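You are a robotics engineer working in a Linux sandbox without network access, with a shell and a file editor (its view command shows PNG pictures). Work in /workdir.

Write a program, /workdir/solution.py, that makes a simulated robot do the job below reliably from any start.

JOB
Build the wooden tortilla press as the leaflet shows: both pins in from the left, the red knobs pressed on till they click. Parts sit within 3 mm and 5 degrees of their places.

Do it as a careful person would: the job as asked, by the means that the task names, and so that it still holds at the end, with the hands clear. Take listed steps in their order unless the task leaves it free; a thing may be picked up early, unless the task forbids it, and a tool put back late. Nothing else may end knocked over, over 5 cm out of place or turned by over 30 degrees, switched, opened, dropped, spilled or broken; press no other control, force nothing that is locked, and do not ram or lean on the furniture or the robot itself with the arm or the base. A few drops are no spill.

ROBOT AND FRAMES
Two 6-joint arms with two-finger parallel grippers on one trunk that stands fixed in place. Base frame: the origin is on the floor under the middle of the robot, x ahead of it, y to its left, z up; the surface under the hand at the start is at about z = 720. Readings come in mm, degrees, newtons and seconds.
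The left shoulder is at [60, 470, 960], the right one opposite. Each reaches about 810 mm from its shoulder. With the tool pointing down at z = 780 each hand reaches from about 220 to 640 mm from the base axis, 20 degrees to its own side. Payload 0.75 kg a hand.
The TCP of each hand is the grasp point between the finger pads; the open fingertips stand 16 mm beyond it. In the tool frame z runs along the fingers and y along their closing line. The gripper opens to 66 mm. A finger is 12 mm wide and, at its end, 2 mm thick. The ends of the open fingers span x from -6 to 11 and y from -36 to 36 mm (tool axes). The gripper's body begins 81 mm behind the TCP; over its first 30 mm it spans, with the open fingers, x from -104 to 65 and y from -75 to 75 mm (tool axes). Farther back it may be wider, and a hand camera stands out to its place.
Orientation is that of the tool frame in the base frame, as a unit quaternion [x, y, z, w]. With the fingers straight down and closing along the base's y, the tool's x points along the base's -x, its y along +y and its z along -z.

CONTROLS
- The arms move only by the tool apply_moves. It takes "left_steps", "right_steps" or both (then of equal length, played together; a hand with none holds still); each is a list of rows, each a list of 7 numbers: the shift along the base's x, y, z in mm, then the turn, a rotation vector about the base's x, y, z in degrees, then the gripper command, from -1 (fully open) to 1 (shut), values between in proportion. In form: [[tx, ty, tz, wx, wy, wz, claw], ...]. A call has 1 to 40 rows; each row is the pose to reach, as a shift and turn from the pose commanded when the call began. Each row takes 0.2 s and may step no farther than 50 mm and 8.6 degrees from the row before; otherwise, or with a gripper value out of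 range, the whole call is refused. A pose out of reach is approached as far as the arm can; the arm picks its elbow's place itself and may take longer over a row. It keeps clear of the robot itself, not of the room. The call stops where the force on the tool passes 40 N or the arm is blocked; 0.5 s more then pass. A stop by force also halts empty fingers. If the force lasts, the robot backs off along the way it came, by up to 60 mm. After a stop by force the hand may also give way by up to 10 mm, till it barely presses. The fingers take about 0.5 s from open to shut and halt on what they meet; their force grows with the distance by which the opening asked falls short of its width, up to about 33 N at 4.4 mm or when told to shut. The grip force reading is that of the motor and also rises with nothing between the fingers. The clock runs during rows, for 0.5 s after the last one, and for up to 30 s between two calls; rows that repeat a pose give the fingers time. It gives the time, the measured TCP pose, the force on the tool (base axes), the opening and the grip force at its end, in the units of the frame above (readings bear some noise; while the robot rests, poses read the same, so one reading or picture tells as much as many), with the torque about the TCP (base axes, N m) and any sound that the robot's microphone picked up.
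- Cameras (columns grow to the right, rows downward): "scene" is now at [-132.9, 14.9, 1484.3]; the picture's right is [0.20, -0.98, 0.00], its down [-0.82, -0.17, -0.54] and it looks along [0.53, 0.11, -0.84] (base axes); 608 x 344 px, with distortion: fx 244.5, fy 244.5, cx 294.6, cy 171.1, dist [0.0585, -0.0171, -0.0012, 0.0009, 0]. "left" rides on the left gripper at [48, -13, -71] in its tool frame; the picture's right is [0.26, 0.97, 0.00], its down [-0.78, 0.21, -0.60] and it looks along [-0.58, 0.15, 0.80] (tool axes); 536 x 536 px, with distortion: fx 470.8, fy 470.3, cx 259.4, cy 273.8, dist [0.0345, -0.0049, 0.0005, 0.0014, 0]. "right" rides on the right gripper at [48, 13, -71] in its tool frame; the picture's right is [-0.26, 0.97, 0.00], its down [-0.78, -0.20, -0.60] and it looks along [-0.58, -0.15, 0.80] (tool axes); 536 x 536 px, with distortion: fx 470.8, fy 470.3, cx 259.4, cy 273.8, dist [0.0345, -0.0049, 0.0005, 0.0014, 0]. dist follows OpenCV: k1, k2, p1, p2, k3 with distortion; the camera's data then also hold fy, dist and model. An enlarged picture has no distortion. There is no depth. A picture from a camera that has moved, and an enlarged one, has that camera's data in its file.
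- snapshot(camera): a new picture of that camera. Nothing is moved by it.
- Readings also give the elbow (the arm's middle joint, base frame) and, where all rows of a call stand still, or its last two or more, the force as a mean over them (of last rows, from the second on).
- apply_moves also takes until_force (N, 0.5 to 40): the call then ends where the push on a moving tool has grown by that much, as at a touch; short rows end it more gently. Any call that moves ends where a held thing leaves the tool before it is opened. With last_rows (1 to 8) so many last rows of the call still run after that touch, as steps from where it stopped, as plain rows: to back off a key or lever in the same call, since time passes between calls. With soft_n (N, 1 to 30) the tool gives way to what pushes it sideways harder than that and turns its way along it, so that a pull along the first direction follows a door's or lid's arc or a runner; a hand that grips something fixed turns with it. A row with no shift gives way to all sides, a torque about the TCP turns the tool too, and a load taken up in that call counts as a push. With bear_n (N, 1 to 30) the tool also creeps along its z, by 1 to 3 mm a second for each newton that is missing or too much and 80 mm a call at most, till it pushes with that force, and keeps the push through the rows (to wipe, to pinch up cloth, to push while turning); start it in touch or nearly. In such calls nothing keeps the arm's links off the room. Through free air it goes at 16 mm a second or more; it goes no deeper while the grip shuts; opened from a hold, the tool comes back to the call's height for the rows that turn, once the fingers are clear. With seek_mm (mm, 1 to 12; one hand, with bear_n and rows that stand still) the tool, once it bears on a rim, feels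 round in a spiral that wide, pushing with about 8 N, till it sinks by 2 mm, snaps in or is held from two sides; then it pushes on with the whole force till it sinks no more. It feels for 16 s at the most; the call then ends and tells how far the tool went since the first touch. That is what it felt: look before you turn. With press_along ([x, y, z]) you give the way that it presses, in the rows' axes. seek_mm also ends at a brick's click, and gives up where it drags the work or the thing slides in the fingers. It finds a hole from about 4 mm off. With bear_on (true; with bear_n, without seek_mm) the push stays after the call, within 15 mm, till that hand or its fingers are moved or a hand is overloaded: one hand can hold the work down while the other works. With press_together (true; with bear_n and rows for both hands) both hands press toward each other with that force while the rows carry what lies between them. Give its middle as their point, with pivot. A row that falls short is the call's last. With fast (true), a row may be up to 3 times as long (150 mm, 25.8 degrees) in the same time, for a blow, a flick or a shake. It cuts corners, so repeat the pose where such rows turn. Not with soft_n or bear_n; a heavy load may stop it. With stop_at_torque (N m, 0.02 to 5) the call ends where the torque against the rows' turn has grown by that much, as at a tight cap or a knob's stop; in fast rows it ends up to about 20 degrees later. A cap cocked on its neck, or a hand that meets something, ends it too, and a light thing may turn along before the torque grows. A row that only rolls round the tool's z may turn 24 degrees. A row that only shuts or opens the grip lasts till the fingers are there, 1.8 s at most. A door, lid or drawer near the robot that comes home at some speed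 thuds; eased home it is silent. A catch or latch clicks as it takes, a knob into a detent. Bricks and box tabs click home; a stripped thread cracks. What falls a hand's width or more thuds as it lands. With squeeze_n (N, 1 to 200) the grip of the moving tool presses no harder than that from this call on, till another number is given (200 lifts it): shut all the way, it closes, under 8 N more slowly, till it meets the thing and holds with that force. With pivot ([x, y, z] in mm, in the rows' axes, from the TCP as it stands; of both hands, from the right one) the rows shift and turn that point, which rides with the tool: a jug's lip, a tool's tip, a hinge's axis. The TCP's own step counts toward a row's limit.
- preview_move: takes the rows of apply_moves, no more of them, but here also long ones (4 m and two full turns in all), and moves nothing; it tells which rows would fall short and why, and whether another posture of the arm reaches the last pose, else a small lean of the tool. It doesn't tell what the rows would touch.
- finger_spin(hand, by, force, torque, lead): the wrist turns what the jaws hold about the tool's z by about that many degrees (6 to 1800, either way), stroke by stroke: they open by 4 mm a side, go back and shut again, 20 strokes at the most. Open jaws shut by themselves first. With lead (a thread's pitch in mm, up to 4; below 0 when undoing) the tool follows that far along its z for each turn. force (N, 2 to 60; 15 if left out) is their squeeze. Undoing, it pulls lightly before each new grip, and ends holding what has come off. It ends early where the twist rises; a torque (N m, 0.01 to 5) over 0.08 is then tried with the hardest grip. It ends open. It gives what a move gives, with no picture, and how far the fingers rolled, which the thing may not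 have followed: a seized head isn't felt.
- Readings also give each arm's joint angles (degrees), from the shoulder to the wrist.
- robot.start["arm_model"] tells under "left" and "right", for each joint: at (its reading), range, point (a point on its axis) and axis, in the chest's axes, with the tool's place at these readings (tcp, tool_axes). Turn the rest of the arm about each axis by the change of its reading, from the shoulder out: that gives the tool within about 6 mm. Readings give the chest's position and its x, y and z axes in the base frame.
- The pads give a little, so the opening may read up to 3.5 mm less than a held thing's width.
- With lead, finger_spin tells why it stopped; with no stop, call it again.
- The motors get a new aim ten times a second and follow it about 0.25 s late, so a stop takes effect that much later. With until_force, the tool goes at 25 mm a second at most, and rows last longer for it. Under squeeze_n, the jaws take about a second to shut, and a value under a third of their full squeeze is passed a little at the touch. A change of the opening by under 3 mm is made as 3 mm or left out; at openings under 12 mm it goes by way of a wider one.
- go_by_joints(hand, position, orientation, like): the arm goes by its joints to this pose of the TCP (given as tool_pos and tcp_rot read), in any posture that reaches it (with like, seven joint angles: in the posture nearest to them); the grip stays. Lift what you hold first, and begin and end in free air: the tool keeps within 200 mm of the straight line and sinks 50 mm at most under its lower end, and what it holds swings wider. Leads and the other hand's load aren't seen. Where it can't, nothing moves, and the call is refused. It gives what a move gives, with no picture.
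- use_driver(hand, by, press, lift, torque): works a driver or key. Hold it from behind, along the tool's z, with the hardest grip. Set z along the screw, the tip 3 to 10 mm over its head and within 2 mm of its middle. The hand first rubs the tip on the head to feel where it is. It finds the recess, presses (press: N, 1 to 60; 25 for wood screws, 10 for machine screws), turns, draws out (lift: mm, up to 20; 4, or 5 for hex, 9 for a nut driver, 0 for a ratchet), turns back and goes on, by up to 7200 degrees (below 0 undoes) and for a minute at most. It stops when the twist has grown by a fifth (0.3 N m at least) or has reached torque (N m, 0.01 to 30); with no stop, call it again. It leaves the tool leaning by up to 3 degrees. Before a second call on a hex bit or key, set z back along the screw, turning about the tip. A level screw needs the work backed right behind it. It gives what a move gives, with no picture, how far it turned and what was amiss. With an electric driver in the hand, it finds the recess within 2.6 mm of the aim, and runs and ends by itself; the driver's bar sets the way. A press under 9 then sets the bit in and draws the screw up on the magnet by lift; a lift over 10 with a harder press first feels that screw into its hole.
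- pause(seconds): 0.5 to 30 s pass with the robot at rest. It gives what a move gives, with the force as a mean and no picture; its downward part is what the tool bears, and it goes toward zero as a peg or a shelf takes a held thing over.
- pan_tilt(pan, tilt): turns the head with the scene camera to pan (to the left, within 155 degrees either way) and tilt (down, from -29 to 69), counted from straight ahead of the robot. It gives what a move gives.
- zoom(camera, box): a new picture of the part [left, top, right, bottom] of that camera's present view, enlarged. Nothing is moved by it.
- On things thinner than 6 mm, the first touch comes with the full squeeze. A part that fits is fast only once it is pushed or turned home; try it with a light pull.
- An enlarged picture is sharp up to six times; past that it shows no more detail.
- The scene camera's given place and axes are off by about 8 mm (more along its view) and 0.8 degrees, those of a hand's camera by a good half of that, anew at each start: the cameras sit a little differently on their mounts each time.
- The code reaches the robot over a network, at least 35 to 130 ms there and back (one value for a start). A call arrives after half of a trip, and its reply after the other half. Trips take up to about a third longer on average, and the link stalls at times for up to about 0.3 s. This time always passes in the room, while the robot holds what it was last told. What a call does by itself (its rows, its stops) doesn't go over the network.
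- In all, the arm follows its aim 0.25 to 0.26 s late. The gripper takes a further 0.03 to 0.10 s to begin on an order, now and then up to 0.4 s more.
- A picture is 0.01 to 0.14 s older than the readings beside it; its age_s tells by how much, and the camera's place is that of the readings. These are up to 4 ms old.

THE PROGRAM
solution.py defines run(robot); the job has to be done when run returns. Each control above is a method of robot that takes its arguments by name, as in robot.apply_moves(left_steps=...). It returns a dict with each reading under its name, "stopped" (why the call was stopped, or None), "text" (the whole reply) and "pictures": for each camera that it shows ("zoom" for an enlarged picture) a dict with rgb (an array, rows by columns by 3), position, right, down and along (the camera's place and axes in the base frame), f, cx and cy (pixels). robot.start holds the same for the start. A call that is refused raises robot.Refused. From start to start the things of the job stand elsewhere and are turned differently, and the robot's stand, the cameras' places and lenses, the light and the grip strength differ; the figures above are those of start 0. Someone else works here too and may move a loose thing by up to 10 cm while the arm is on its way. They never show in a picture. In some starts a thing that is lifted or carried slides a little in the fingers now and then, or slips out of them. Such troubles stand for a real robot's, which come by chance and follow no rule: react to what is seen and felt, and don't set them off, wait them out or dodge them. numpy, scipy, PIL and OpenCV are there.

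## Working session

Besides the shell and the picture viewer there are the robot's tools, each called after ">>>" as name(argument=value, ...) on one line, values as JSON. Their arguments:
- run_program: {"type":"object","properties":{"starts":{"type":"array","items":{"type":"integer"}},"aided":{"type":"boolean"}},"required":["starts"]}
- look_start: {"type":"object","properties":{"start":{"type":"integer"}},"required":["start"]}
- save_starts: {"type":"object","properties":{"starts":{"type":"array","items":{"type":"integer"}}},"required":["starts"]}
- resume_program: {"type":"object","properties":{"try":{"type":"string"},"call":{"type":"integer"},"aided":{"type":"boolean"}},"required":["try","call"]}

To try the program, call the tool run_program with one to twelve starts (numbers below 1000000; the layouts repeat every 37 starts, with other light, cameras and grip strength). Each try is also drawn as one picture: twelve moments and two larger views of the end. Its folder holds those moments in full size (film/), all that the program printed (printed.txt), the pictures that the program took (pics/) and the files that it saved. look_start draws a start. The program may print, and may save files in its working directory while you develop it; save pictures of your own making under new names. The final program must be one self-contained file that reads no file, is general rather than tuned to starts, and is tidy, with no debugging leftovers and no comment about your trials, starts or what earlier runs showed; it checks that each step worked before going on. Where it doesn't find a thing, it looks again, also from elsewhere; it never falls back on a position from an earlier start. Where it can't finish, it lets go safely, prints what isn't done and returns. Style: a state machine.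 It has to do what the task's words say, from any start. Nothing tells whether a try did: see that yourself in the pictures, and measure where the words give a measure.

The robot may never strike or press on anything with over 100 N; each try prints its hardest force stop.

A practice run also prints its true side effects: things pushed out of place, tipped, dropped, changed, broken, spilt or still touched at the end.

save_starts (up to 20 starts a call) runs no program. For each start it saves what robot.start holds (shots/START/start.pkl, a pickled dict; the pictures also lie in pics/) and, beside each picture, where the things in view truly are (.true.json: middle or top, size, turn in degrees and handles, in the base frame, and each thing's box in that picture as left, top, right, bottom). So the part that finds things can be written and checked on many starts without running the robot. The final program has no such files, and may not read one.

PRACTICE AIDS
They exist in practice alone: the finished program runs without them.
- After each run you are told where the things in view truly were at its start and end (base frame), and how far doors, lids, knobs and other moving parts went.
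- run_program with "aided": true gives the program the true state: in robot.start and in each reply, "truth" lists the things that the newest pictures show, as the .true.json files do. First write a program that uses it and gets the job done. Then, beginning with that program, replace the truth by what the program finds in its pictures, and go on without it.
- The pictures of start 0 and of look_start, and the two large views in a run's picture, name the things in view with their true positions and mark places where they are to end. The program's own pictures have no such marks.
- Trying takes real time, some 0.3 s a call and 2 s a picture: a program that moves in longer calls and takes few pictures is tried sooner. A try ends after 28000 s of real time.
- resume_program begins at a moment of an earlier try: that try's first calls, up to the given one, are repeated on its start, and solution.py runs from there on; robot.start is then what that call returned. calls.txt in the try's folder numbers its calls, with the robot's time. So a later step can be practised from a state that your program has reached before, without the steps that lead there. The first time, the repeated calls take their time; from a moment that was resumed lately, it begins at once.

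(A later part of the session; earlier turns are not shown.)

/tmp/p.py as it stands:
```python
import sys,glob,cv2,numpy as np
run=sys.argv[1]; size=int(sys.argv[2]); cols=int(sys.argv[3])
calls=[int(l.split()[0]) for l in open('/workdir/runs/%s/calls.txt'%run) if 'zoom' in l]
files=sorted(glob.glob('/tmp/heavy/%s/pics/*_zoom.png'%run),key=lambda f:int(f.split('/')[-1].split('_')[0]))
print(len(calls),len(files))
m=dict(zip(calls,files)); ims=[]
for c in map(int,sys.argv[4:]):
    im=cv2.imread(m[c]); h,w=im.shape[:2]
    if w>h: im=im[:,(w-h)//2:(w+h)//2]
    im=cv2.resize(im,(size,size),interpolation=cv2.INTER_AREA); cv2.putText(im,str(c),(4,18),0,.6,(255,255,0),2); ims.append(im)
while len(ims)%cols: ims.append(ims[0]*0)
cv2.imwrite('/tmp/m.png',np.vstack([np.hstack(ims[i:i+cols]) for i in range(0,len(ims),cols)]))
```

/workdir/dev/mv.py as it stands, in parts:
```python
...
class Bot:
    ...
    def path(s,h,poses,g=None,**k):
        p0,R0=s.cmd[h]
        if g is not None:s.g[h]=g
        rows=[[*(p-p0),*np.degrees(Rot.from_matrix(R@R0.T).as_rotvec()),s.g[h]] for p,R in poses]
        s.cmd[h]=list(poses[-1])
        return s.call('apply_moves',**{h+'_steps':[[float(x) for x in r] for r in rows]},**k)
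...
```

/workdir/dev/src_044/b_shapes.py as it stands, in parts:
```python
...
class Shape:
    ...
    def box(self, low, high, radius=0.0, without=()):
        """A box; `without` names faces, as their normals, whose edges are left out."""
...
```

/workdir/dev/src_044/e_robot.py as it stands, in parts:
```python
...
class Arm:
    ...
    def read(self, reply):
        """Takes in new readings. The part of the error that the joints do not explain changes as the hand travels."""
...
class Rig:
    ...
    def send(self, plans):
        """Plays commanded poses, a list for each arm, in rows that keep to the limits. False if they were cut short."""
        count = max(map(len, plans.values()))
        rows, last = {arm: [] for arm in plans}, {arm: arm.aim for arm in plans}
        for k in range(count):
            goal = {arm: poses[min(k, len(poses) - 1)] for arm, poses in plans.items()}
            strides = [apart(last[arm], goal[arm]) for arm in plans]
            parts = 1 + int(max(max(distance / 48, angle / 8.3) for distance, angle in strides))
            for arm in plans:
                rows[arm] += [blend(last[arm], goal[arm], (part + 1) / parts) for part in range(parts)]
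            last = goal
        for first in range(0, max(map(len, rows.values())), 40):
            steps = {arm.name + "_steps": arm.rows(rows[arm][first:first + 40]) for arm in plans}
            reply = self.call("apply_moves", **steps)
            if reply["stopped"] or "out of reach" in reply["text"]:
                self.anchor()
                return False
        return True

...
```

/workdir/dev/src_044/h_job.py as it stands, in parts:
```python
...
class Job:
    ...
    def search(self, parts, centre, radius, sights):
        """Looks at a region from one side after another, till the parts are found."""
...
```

View /tmp/m.png

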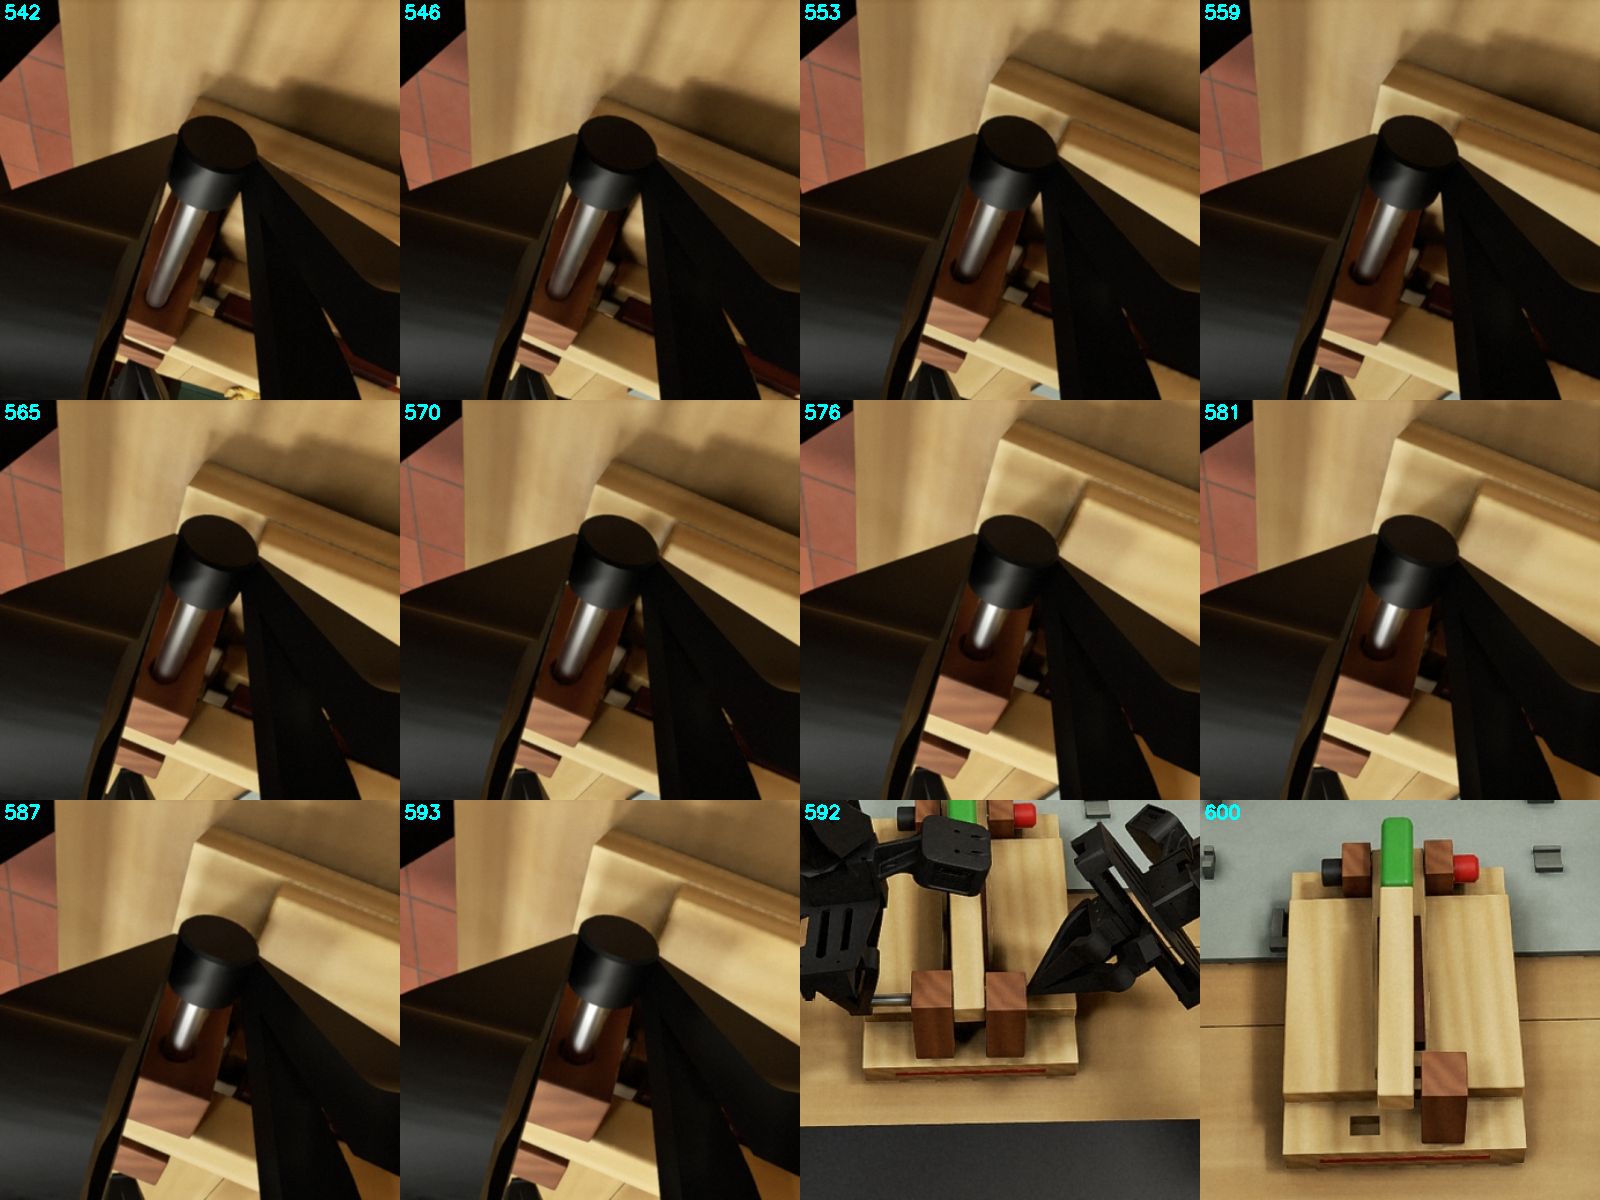

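```bash
cd /workdir; cat /tmp/heavy/044_start95/pics/998_zoom.json; echo; awk '$2>880 && $2<1240' runs/044_start50/calls.txt | tr '\n' ';' | sed 's/apply_moves/mv/g; s/ s / /g'; cat dev/sol.py
```

```text
{"position": [-125.5, 0.1, 1491.2], "right": [0.0002, -1.0, 0.0], "down": [-0.7886, -0.0002, -0.615], "along": [0.615, 0.0001, -0.7886], "f": 649.3, "cx": 306.9, "cy": 222.7, "age_s": 0.034}
540 881.0 mv;541 881.0 zoom;542 881.1 zoom;543 881.1 zoom;544 884.3 mv;545 884.4 zoom;546 884.4 zoom;547 884.5 zoom;548 902.0 mv;549 906.0 mv;550 906.1 zoom;551 906.1 zoom;552 908.0 mv;553 909.2 mv;554 911.2 mv;555 912.3 mv;556 913.5 mv;557 914.8 mv;558 917.0 mv;559 917.0 zoom;560 917.1 zoom;561 930.8 mv;562 930.9 zoom;563 930.9 zoom;564 931.0 zoom;565 934.4 mv;566 934.5 zoom;567 934.5 zoom;568 934.6 zoom;569 937.1 mv;570 938.3 mv;571 943.8 mv;572 945.1 mv;573 945.2 zoom;574 945.2 zoom;575 949.1 mv;576 950.3 mv;577 951.6 mv;578 951.7 zoom;579 951.8 zoom;580 955.4 mv;581 956.7 mv;582 957.9 mv;583 959.0 mv;584 960.4 mv;585 961.8 mv;586 963.3 mv;587 963.4 zoom;588 963.4 zoom;589 967.2 mv;590 968.8 mv;591 970.1 mv;592 970.2 zoom;593 970.2 zoom;594 972.4 mv;595 973.8 mv;596 975.1 mv;597 975.2 zoom;598 975.2 zoom;599 977.4 mv;600 984.4 mv;601 985.7 mv;602 987.1 mv;603 987.1 zoom;604 987.2 zoom;605 989.3 mv;606 996.3 mv;607 997.7 mv;608 999.0 mv;609 999.1 zoom;610 999.1 zoom;611 1001.1 mv;612 1003.6 mv;613 1006.2 mv;614 1011.4 mv;615 1016.9 mv;616 1016.9 zoom;617 1017.2 zoom;618 1017.6 zoom;619 1017.7 zoom;620 1037.0 mv;621 1038.4 mv;622 1039.5 mv;623 1040.7 mv;624 1041.8 mv;625 1041.9 zoom;626 1042.0 zoom;627 1045.8 mv;628 1047.0 mv;629 1048.1 mv;630 1048.2 zoom;631 1048.2 zoom;632 1050.7 mv;633 1052.0 mv;634 1053.4 mv;635 1055.3 mv;636 1055.4 zoom;637 1055.4 zoom;638 1070.6 mv;639 1070.6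 zoom;640 1070.7 zoom;641 1072.5 mv;642 1074.5 mv;643 1075.6 mv;644 1076.8 mv;645 1078.1 mv;646 1080.3 mv;647 1080.3 zoom;648 1080.4 zoom;649 1093.1 mv;650 1093.1 zoom;651 1093.2 zoom;652 1093.2 zoom;653 1096.5 mv;654 1097.7 mv;655 1098.8 mv;656 1100.0 mv;657 1100.0 zoom;658 1100.1 zoom;659 1100.1 zoom;660 1102.6 mv;661 1103.8 mv;662 1107.7 mv;663 1109.0 mv;664 1110.2 mv;665 1110.2 zoom;666 1110.3 zoom;667 1113.7 mv;668 1114.8 mv;669 1114.9 zoom;670 1114.9 zoom;671 1118.1 mv;672 1119.3 mv;673 1120.6 mv;674 1122.0 mv;675 1123.4 mv;676 1123.4 zoom;677 1123.4 zoom;678 1127.6 mv;679 1129.2 mv;680 1130.5 mv;681 1131.7 mv;682 1131.7 zoom;683 1131.8 zoom;684 1133.8 mv;685 1135.1 mv;686 1136.5 mv;687 1136.5 zoom;688 1136.6 zoom;689 1138.4 mv;690 1145.4 mv;691 1146.8 mv;692 1148.1 mv;693 1148.2 zoom;694 1148.2 zoom;695 1150.3 mv;696 1157.2 mv;697 1158.6 mv;698 1160.0 mv;699 1160.0 zoom;700 1160.0 zoom;701 1162.2 mv;702 1164.8 mv;703 1167.3 mv;704 1172.6 mv;705 1178.0 mv;706 1178.0 zoom;707 1178.3 zoom;708 1179.1 zoom;709 1179.4 zoom;710 1179.8 zoom;711 1185.5 mv;712 1185.5 zoom;713 1185.5 zoom;714 1220.3 mv;715 1228.7 mv;716 1228.7 zoom;717 1228.7 zoom;"loads the sections of the solution as one module"
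import glob,sys,json,cv2,pickle,os,time
_src=''.join(open(f).read() for f in sorted(glob.glob('/workdir/src/[a-y]_*.py')))
if '\nclass Job' not in _src: _src+='\nclass Job: pass\n'
_dev=open('/workdir/src/z_dev.py').read();_src+=_dev[:_dev.index('_call = Rig.call')]+_dev[_dev.index('def _overlay'):_dev.index('def _montage')]
open('/tmp/_sol.py','w').write(_src)
exec(compile(_src,'/tmp/_sol.py','exec'),globals())
np.set_printoptions(precision=2,suppress=True,linewidth=170)
overlay=_overlay
def load_pic(f):
    j=json.load(open(f[:-4]+'.json'));im=cv2.imread(f)[:,:,::-1].copy()
    if 'dist' in j: im=cv2.undistort(im,np.array([[j['f'],0,j['cx']],[0,j.get('fy',j['f']),j['cy']],[0,0,1]]),np.array(j['dist'],float),None,np.array([[j['f'],0,j['cx']],[0,j['f'],j['cy']],[0,0,1]]))
    j['rgb']=im;return j
def save(f,ims,cols=None):
    if not isinstance(ims,list): ims=[ims]
    cols=cols or len(ims);h=max(i.shape[0] for i in ims);w=max(i.shape[1] for i in ims)
    M=np.zeros((h*((len(ims)+cols-1)//cols),w*cols,3),np.uint8)
    for k,i in enumerate(ims): M[k//cols*h:k//cols*h+i.shape[0],k%cols*w:k%cols*w+i.shape[1]]=i
    cv2.imwrite(f,M[:,:,::-1])
def dots(im,uv,c=(0,0,255)):
    for u in uv: cv2.circle(im,(int(round(u[0]*16)),int(round(u[1]*16))),12,c,-1,cv2.LINE_AA,4)
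def rundir(n): return glob.glob('/workdir/runs/%03d_%s'%(int(str(n).split('_')[0]),'start'+str(n).split('_')[1] if '_' in str(n) else '*'))[0]
def heavy(n): return '/tmp/heavy/'+os.path.basename(rundir(n))
def dumps(n,tag): return sorted(glob.glob(rundir(n)+'/st/*%s.pkl'%tag)+glob.glob(heavy(n)+'/st/*%s.pkl'%tag),key=os.path.basename)
def state(n,tag): return pickle.load(open(dumps(n,tag)[0],'rb'))
def log(n): return [json.loads(l) for l in open(rundir(n)+'/log.jsonl')]
SHAPES['heap']=SHAPES['shirt']
```

```bash
cd /workdir; cat > /tmp/p2.py <<'E'
import sys,glob,cv2,numpy as np
run=sys.argv[1]; cols=int(sys.argv[2]); box=list(map(float,sys.argv[3].split(',')))
calls=[int(l.split()[0]) for l in open('/workdir/runs/%s/calls.txt'%run) if 'zoom' in l]
files=sorted(glob.glob('/tmp/heavy/%s/pics/*_zoom.png'%run),key=lambda f:int(f.split('/')[-1].split('_')[0]))
m=dict(zip(calls,files)); ims=[]
for c in map(int,sys.argv[4:]):
    im=cv2.imread(m[c]); h,w=im.shape[:2]
    im=im[int(box[1]*h):int(box[3]*h),int(box[0]*w):int(box[2]*w)]
    s=1600//cols; im=cv2.resize(im,(s,int(s*im.shape[0]/im.shape[1])),interpolation=cv2.INTER_CUBIC); cv2.putText(im,str(c),(4,18),0,.6,(255,255,0),2); ims.append(im)
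while len(ims)%cols: ims.append(ims[0]*0)
cv2.imwrite('/tmp/m.png',np.vstack([np.hstack(ims[i:i+cols]) for i in range(0,len(ims),cols)]))
E
python3 /tmp/p2.py 044_start95 3 0.22,0.3,0.68,0.75 545 552 558 564 569 575 580 586 592
```

```text
(no output)
```

View /tmp/m.png

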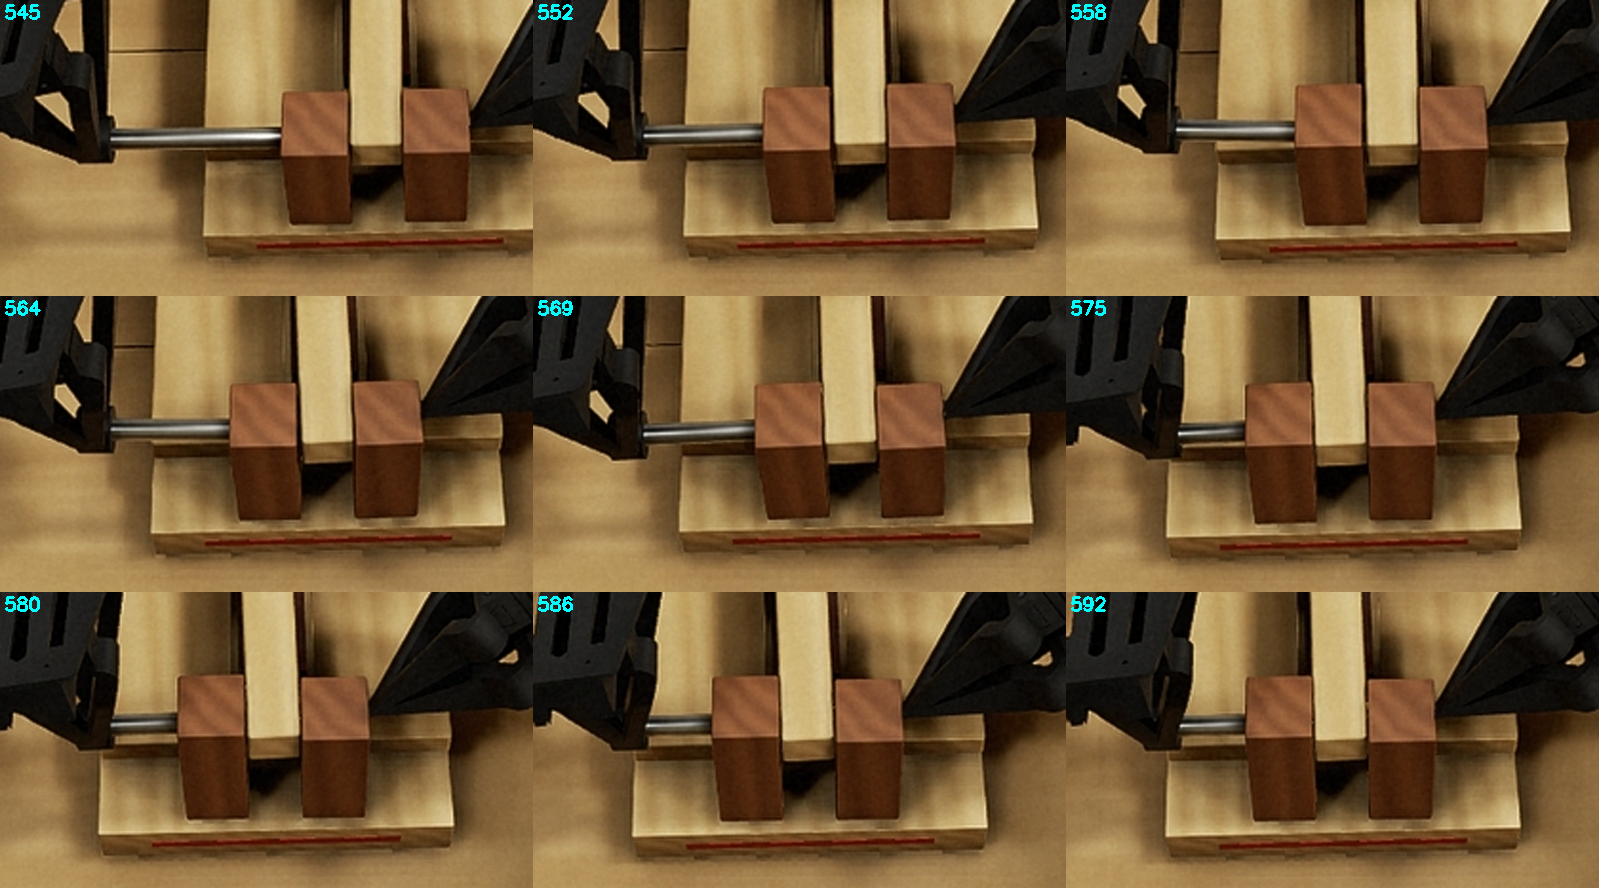

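```bash
cd /workdir; python3 /tmp/p2.py 044_start50 3 0.22,0.3,0.68,0.75 587 592 597 603 609 618 676 682 687 693 699 707; cp /tmp/m.png /tmp/m2.png; python3 /tmp/p.py 044_start50 400 4 579 588 593 598 604 610 670 677 683 688 694 700
```

```text
416 416
```

View /tmp/m2.png

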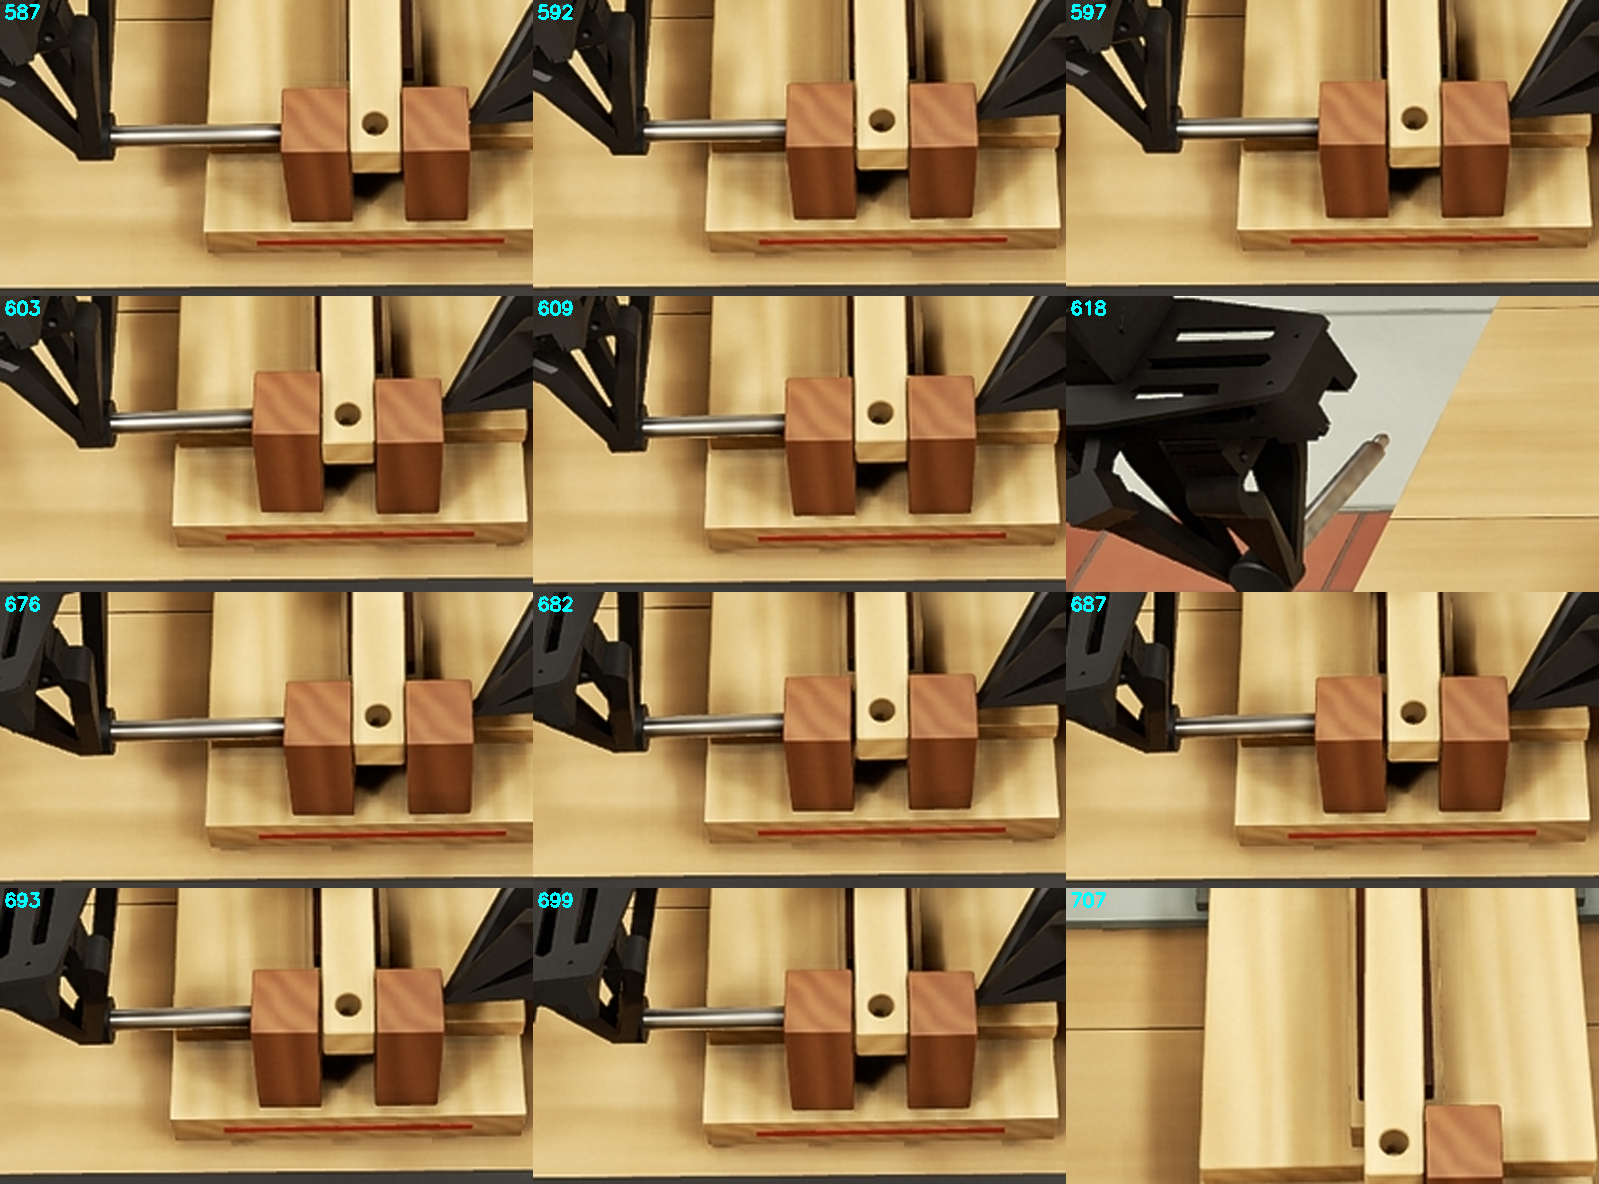

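View /tmp/m.png

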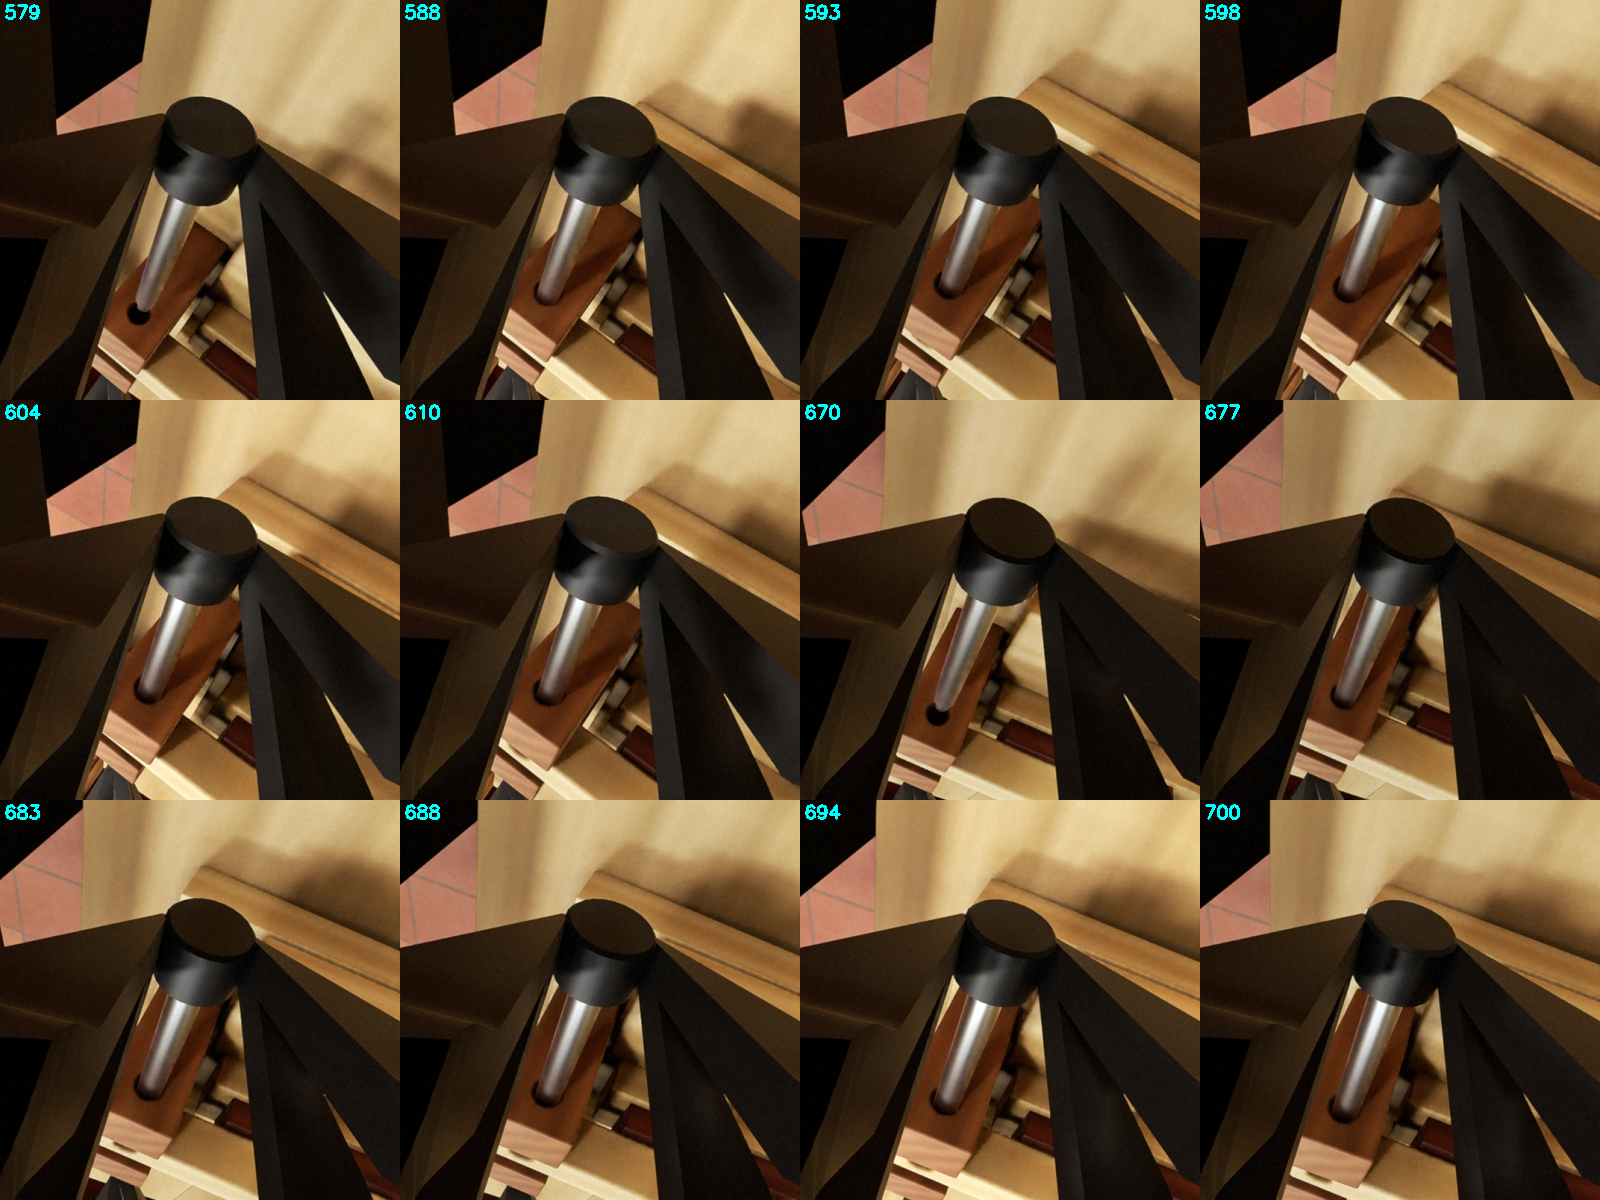

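```bash
cd /workdir; grep -l "pin does not go in" runs/0[3-4]*/printed.txt runs/02*/printed.txt; cat > /tmp/pins.py <<'E'
import glob,re,os
for d in sorted(glob.glob('/workdir/runs/03[2-9]_*')+glob.glob('/workdir/runs/04[0-3]*')):
    if not os.path.exists(d+'/dev.txt'): continue
    L=open(d+'/dev.txt').read().split('\n'); cur=None
    def flush():
        if cur and cur[1]: print(os.path.basename(d),cur[0],' '.join(cur[1]))
    for l in L:
        if '=====' in l:
            flush(); m=re.search(r'mate (\w+) pin',l); cur=(m.group(1),[]) if m else None
        elif cur and ' watch ' in l and 'nose [' in l:
            v=[float(x) for x in re.search(r'nose \[([^\]]*)\]',l).group(1).split()]
            if v[1]<95: cur[1].append('%.0f'%v[1])
    flush()
E
python3 /tmp/pins.py | awk '{n=NF-2; h[$2" "n]++; if(n>5) print} END{for(k in h) print k,h[k]}' | sort
```

```text
runs/043_start65/printed.txt
runs/044_start50/printed.txt
runs/044_start95/printed.txt
runs/022_start1/printed.txt
runs/029_start10/printed.txt
runs/029_start13/printed.txt
035_start23 hinge 86 86 80 51 18 -1
035_start24 lever 85 84 84 79 54 20 1
037_start77 hinge 86 86 78 51 17 1
037_start88 lever 84 83 79 52 29 29 29 20 1
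037_start91 lever 86 81 55 55 52 19 0
040_start113 lever 79 55 55 50 18 0
040_start30 hinge 86 86 86 78 54 20 2
040_start93 hinge 87 87 80 51 19 1
043_start60 lever 79 54 54 31 20 0
043_start65 hinge 86 86 86 78 51 18 2
hinge 4 41
hinge 5 4
hinge 6 3
hinge 7 2
lever 1 1
lever 4 35
lever 5 8
lever 6 2
lever 7 2
lever 9 1
```

```bash
cd /workdir; awk '$2>640 && $2<830' runs/044_start50/calls.txt | tr '\n' ';' | sed 's/apply_moves/mv/g; s/ s / /g'
```

```text
397 642.2 mv;398 642.2 zoom;399 642.3 zoom;400 644.1 mv;401 645.5 mv;402 646.8 mv;403 648.8 mv;404 650.1 mv;405 651.3 mv;406 652.7 mv;407 654.8 mv;408 654.9 zoom;409 654.9 zoom;410 661.2 mv;411 661.3 zoom;412 661.3 zoom;413 664.1 mv;414 664.2 zoom;415 664.2 zoom;416 666.5 mv;417 667.9 mv;418 667.9 zoom;419 668.0 zoom;420 670.0 mv;421 670.0 zoom;422 670.1 zoom;423 672.4 mv;424 674.3 mv;425 674.4 zoom;426 674.4 zoom;427 690.0 mv;428 695.1 mv;429 695.1 zoom;430 695.2 zoom;431 697.3 mv;432 698.6 mv;433 700.2 mv;434 702.1 mv;435 703.3 mv;436 704.5 mv;437 705.8 mv;438 708.0 mv;439 708.0 zoom;440 708.1 zoom;441 714.4 mv;442 716.4 mv;443 717.1 go_by_joints;444 717.9 go_by_joints;445 722.1 mv;446 727.1 mv;447 727.2 zoom;448 727.4 zoom;449 727.8 zoom;450 728.1 zoom;451 731.0 mv;452 731.1 zoom;453 731.1 zoom;454 738.6 mv;455 738.7 zoom;456 738.7 zoom;457 746.4 mv;458 746.4 zoom;459 746.5 zoom;460 753.5 mv;461 756.5 mv;462 756.5 zoom;463 756.6 zoom;464 764.1 mv;465 764.1 zoom;466 764.2 zoom;467 772.5 mv;468 775.7 mv;469 775.8 zoom;470 775.8 zoom;471 787.9 mv;472 788.0 zoom;473 788.0 zoom;474 789.7 mv;475 791.7 mv;476 792.8 mv;477 794.0 mv;478 795.4 mv;479 797.5 mv;480 797.6 zoom;481 797.6 zoom;482 804.1 mv;483 808.7 mv;484 808.8 zoom;485 808.8 zoom;486 808.9 zoom;487 812.9 mv;488 817.0 mv;489 817.1 zoom;490 817.1 zoom;491 822.0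 mv;492 823.2 mv;493 823.2 zoom;494 823.3 zoom;495 823.3 zoom;496 827.9 mv;497 829.0 mv;498 829.1 zoom;499 829.1 zoom;500 829.2 zoom;
```

```bash
cd /workdir; python3 /tmp/p.py 044_start50 400 4 448 450 453 456 459 463 466 469 470 472 473 481; for r in 37_88 43_60 43_65; do d=runs/0${r%_*}_start${r#*_}; echo == $r; awk '/===== mate lever pin/{p=1} /===== next_step/{p=0} p' $d/dev.txt | grep -E "watch|press|TROUBLE|=====" | cut -c1-190 | tail -32; done
```

```text
416 416
== 37_88
 536   833   watch True nose [358.9 181.8 -62.7] ang 2.0 sd [0.9 0.3 1.  0.6 0.7 0.5] F [ 9.3 -2.2 -9.7] gap 20.6
 552   862   press 2 calls r miss [ 0.4 -0.7 -0.2] F [-7.4 -8.1  5. ]
 555   868   watch True nose [  1.8 123.2   6.3] ang 3.9 sd [0.5 0.3 0.9 0.5 0.8 0.3] F [ 2.2 -1.   6. ] gap 20.6
 559   872   watch True nose [ -1.1 103.1  -0.5] ang 0.6 sd [0.4 0.2 0.7 0.4 0.8 0.2] F [-8.5  6.5  3. ] gap 20.6
 563   879   press 1 calls l miss [-2.9  1.3 -0.8] F [-8.6  9.2  2.6]
 564   880   press 1 calls l miss [-2.   0.7 -1.2] F [-7.  10.4  3.2]
 566   883   press 2 calls l miss [-2.8 -3.4  1.5] F [-9.6 21.1  2.9]
 568   883   watch True nose [ 2.7 84.   0.3] ang 0.9 sd [0.4 0.3 0.8 0.5 0.8 0.2] F [-9.6 21.1  2.9] gap 20.6
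 571   890   press 2 calls l miss [-1.7 -3.1  2.2] F [ 1.7 11.  -9.1]
 573   890   watch True nose [ 2.5 83.3  1. ] ang 1.6 sd [0.4 0.3 0.8 0.5 0.9 0.2] F [ 1.7 11.  -9.1] gap 20.6
 576   901   press 1 calls l miss [-1.1  0.2 -1. ] F [-6.8  8.5  2.4]
 578   901   watch True nose [ 1.6 79.4  0.3] ang 0.6 sd [0.4 0.3 0.8 0.5 0.9 0.2] F [-6.8  8.5  2.4] gap 20.6
 579   906   press 1 calls l miss [-1.3  0.3 -0.5] F [-7.  10.2  2.9]
 580   908   press 1 calls l miss [-0.8  0.6  0.3] F [-7.6 11.2  2.4]
 581   909   press 1 calls l miss [-1.6  0.4 -0.4] F [-8.5 11.2  1.2]
 583   909   watch True nose [ 1.4 52.  -2.4] ang 1.2 sd [0.4 0.2 0.8 0.5 0.9 0.2] F [-8.5 11.2  1.2] gap 20.6
 584   912   press 1 calls l miss [-1.   0.4  0.1] F [-8.8 12.7  1. ]
 586   915   press 2 calls l miss [-1.5  1.3 -0.7] F [-6.8 11.6  2.2]
 588   918   press 2 calls l miss [-4.5 -3.   1.1] F [-9.1 21.3  4.4]
 590   921   press 2 calls l miss [-4.7 -9.7  3.8] F [-10.5  30.5   6.7]
 592   921   watch True nose [ 0.5 29.3 -8.6] ang 3.6 sd [0.5 0.2 1.  0.6 0.9 0.3] F [-10.5  30.5   6.7] gap 20.6
 595   927   press 2 calls l miss [-2.7 -3.6  1.3] F [-8.  19.1 -3.3]
 597   927   watch True nose [-0.  29.4 -5.1] ang 2.2 sd [0.5 0.3 1.  0.6 0.9 0.3] F [-8.  19.1 -3.3] gap 20.6
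 601   939   press 2 calls l miss [-2.7 -4.4  3.4] F [-1.6 13.7 -7.4]
 603   939   watch True nose [ 0.9 29.  -2.2] ang 0.9 sd [0.5 0.2 1.1 0.6 1.  0.3] F [-1.6 13.7 -7.4] gap 20.6
 606   951   press 1 calls l miss [-1.2  1.5 -2. ] F [-5.5  8.7 -2.5]
 607   952   press 1 calls l miss [-1.2 -0.5 -0.1] F [-8.  12.7  1.5]
 609   952   watch True nose [ 0.6 19.8  0.3] ang 1.2 sd [0.5 0.3 1.2 0.6 1.  0.3] F [-8.  12.7  1.5] gap 20.6
 610   955   press 1 calls l miss [-0.4  0.8  1. ] F [-1.4  4.1  2.8]
 611   956   press 1 calls l miss [-0.5  0.1  1.3] F [-7.9 12.5  1.2]
 612   957   press 1 calls l miss [-0.8 -0.4  1. ] F [-7.2 13.5  1.6]
 614   957   watch True nose [ 1.1  0.6 -0.5] ang 0.9 sd [0.6 0.3 1.1 0.6 1.  0.3] F [-7.2 13.5  1.6] gap 20.6
== 43_60
 461   743 ===== mate lever pin 1 cpu 204
 463   743   watch True nose [303.5 188.1 -73.4] ang 4.0 sd [1.  0.3 1.2 0.6 0.7 0.5] F [ 5.1 -1.9 -8.7] gap 20.4
 473   763   press 2 calls r miss [1.6 0.2 2.1] F [-0.8 -3.4 -7.5]
 477   769   watch True nose [  0.2 125.1  -1.1] ang 0.1 sd [0.4 0.3 0.6 0.4 0.7 0.2] F [-6.2  8.   4.2] gap 20.4
 480   771   watch True nose [  0.4 103.1  -0.6] ang 0.3 sd [0.3 0.2 0.6 0.3 0.7 0.2] F [-8.   9.9  1.8] gap 20.4
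 484   778   press 1 calls l miss [-0.5  1.1 -0.7] F [-8.3 10.7  2.4]
 485   779   press 1 calls l miss [-1.3  2.1 -0.8] F [-7.8 12.2  1.2]
 486   780   press 1 calls l miss [-0.7  1.3 -1.1] F [-8.  11.2  1.7]
 488   780   watch True nose [ 0.4 78.8  1.9] ang 1.0 sd [0.4 0.3 0.8 0.4 0.7 0.2] F [-8.  11.2  1.7] gap 20.4
 489   785   press 1 calls l miss [-0.2  0.9 -1.2] F [-6.1 10.9  4.5]
 490   786   press 1 calls l miss [-0.4  0.3 -0.9] F [-6.4 11.3  5. ]
 493   791   press 3 calls l miss [-2.6 -2.   0.5] F [-7.1 19.2 -3.6]
 495   791   watch True nose [ 1.1 54.4 -0.9] ang 0.5 sd [0.4 0.2 0.8 0.5 0.7 0.2] F [-7.1 19.2 -3.6] gap 20.3
 497   796   press 2 calls l miss [-2.7 -7.5  5.7] F [-10.2  28.8   4.2]
 499   796   watch True nose [ 0.9 54.2 -3.8] ang 0.7 sd [0.4 0.3 0.9 0.5 0.7 0.2] F [-10.2  28.8   4.2] gap 20.4
 501   800   press 1 calls l miss [ 0.5 -0.1  2.1] F [-6.6 12.1  2.8]
 502   802   press 1 calls l miss [-0.5  1.2  1.7] F [-7.3 11.8  1.7]
 505   806   press 3 calls l miss [-1.8 -2.6  1.8] F [-9.4 24.   3.7]
 509   811   press 4 calls l miss [ -2.2 -10.    5. ] F [-2.2  3.1 -0.3]
 511   811   watch True nose [-0.1 30.7 -4.9] ang 1.3 sd [0.5 0.3 1.1 0.6 0.8 0.3] F [-2.2  3.1 -0.3] gap 20.3
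 514   822   press 1 calls l miss [0.  0.9 2.2] F [-6.8 12.9  1.9]
 515   824   press 1 calls l miss [ 0.3 -0.6  2.2] F [-8.5 13.3  1.6]
 517   824   watch True nose [-0.8 20.5 -0.9] ang 0.9 sd [0.5 0.3 1.  0.5 0.8 0.3] F [-8.5 13.3  1.6] gap 20.3
 518   826   press 1 calls l miss [-0.1  1.3  1.6] F [-6.7 14.   1.4]
 519   828   press 1 calls l miss [0.7 1.3 0.7] F [-7.1 14.6  3.1]
 520   829   press 1 calls l miss [1.6 0.  1.2] F [-9.3 18.3  3.3]
 522   829   watch True nose [-0.3  0.2  1.8] ang 1.8 sd [0.6 0.3 1.2 0.6 0.8 0.3] F [-9.3 18.3  3.3] gap 20.3
== 43_65
 559   906 ===== mate lever pin 1 cpu 254
 561   906   watch True nose [291.3 201.4 -70.8] ang 4.5 sd [0.5 0.3 0.7 0.4 0.7 0.3] F [-4.4  1.7 -9.3] gap 20.7
 571   924   press 1 calls r miss [ 1.  -0.2  0.4] F [-7.8 -8.2  7.4]
 575   929   watch True nose [  5.1 126.2   8.4] ang 5.2 sd [0.3 0.3 0.5 0.3 0.8 0.2] F [ 2.6 -2.   3.5] gap 20.7
 579   934   watch True nose [  0.7 102.4  -0.1] ang 0.0 sd [0.2 0.2 0.5 0.3 0.8 0.2] F [-11.   12.    1.6] gap 20.7
 586   945   press 1 calls l miss [ 0.1  0.9 -1.1] F [-11.6  11.7   1.3]
 587   946   press 1 calls l miss [ 0.4  0.6 -1.5] F [-11.8  13.4   2.3]
 588   948   press 1 calls l miss [-0.3  0.9 -0.3] F [-11.3  12.8   0.9]
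 590   948   watch True nose [ 0.2 78.7  0.3] ang 0.4 sd [0.3 0.3 0.6 0.4 0.8 0.2] F [-11.3  12.8   0.9] gap 20.7
 591   951   press 1 calls l miss [ 0.2  0.2 -0.3] F [-10.   12.4   2.9]
 592   953   press 1 calls l miss [ 0.3 -0.  -0.4] F [-11.   13.2   3.1]
 593   955   press 1 calls l miss [ 0.7  0.8 -0.8] F [-11.8  14.    1. ]
 595   955   watch True nose [-1.3 51.9  0.2] ang 1.5 sd [0.4 0.2 0.7 0.4 0.9 0.2] F [-11.8  14.    1. ] gap 20.7
 596   957   press 1 calls l miss [ 0.4  1.2 -0.6] F [-11.7  15.    0.4]
 597   958   press 1 calls l miss [ 0.1 -0.7  0. ] F [-11.2  14.5   2.7]
 598   960   press 1 calls l miss [ 0.  -0.5  0.3] F [-12.2  15.    0.8]
 599   962   press 1 calls l miss [ 1.2 -0.3 -0.2] F [-11.9  16.2   2.2]
 601   962   watch True nose [-0.9 19.1  0.3] ang 0.6 sd [0.6 0.3 1.1 0.6 0.9 0.3] F [-11.9  16.2   2.2] gap 20.7
 602   964   press 1 calls l miss [ 0.7  0.6 -1.4] F [-8.  10.3  3.2]
 603   965   press 1 calls l miss [-0.2  0.4 -0.5] F [-5.8 10.9  3.4]
 605   968   press 2 calls l miss [ 0.5 -0.7 -0.3] F [-14.5  22.8   4.7]
 607   968   watch True nose [-2.   0.1 -2.7] ang 1.0 sd [0.6 0.3 0.9 0.5 0.9 0.3] F [-14.5  22.8   4.7] gap 20.7
```

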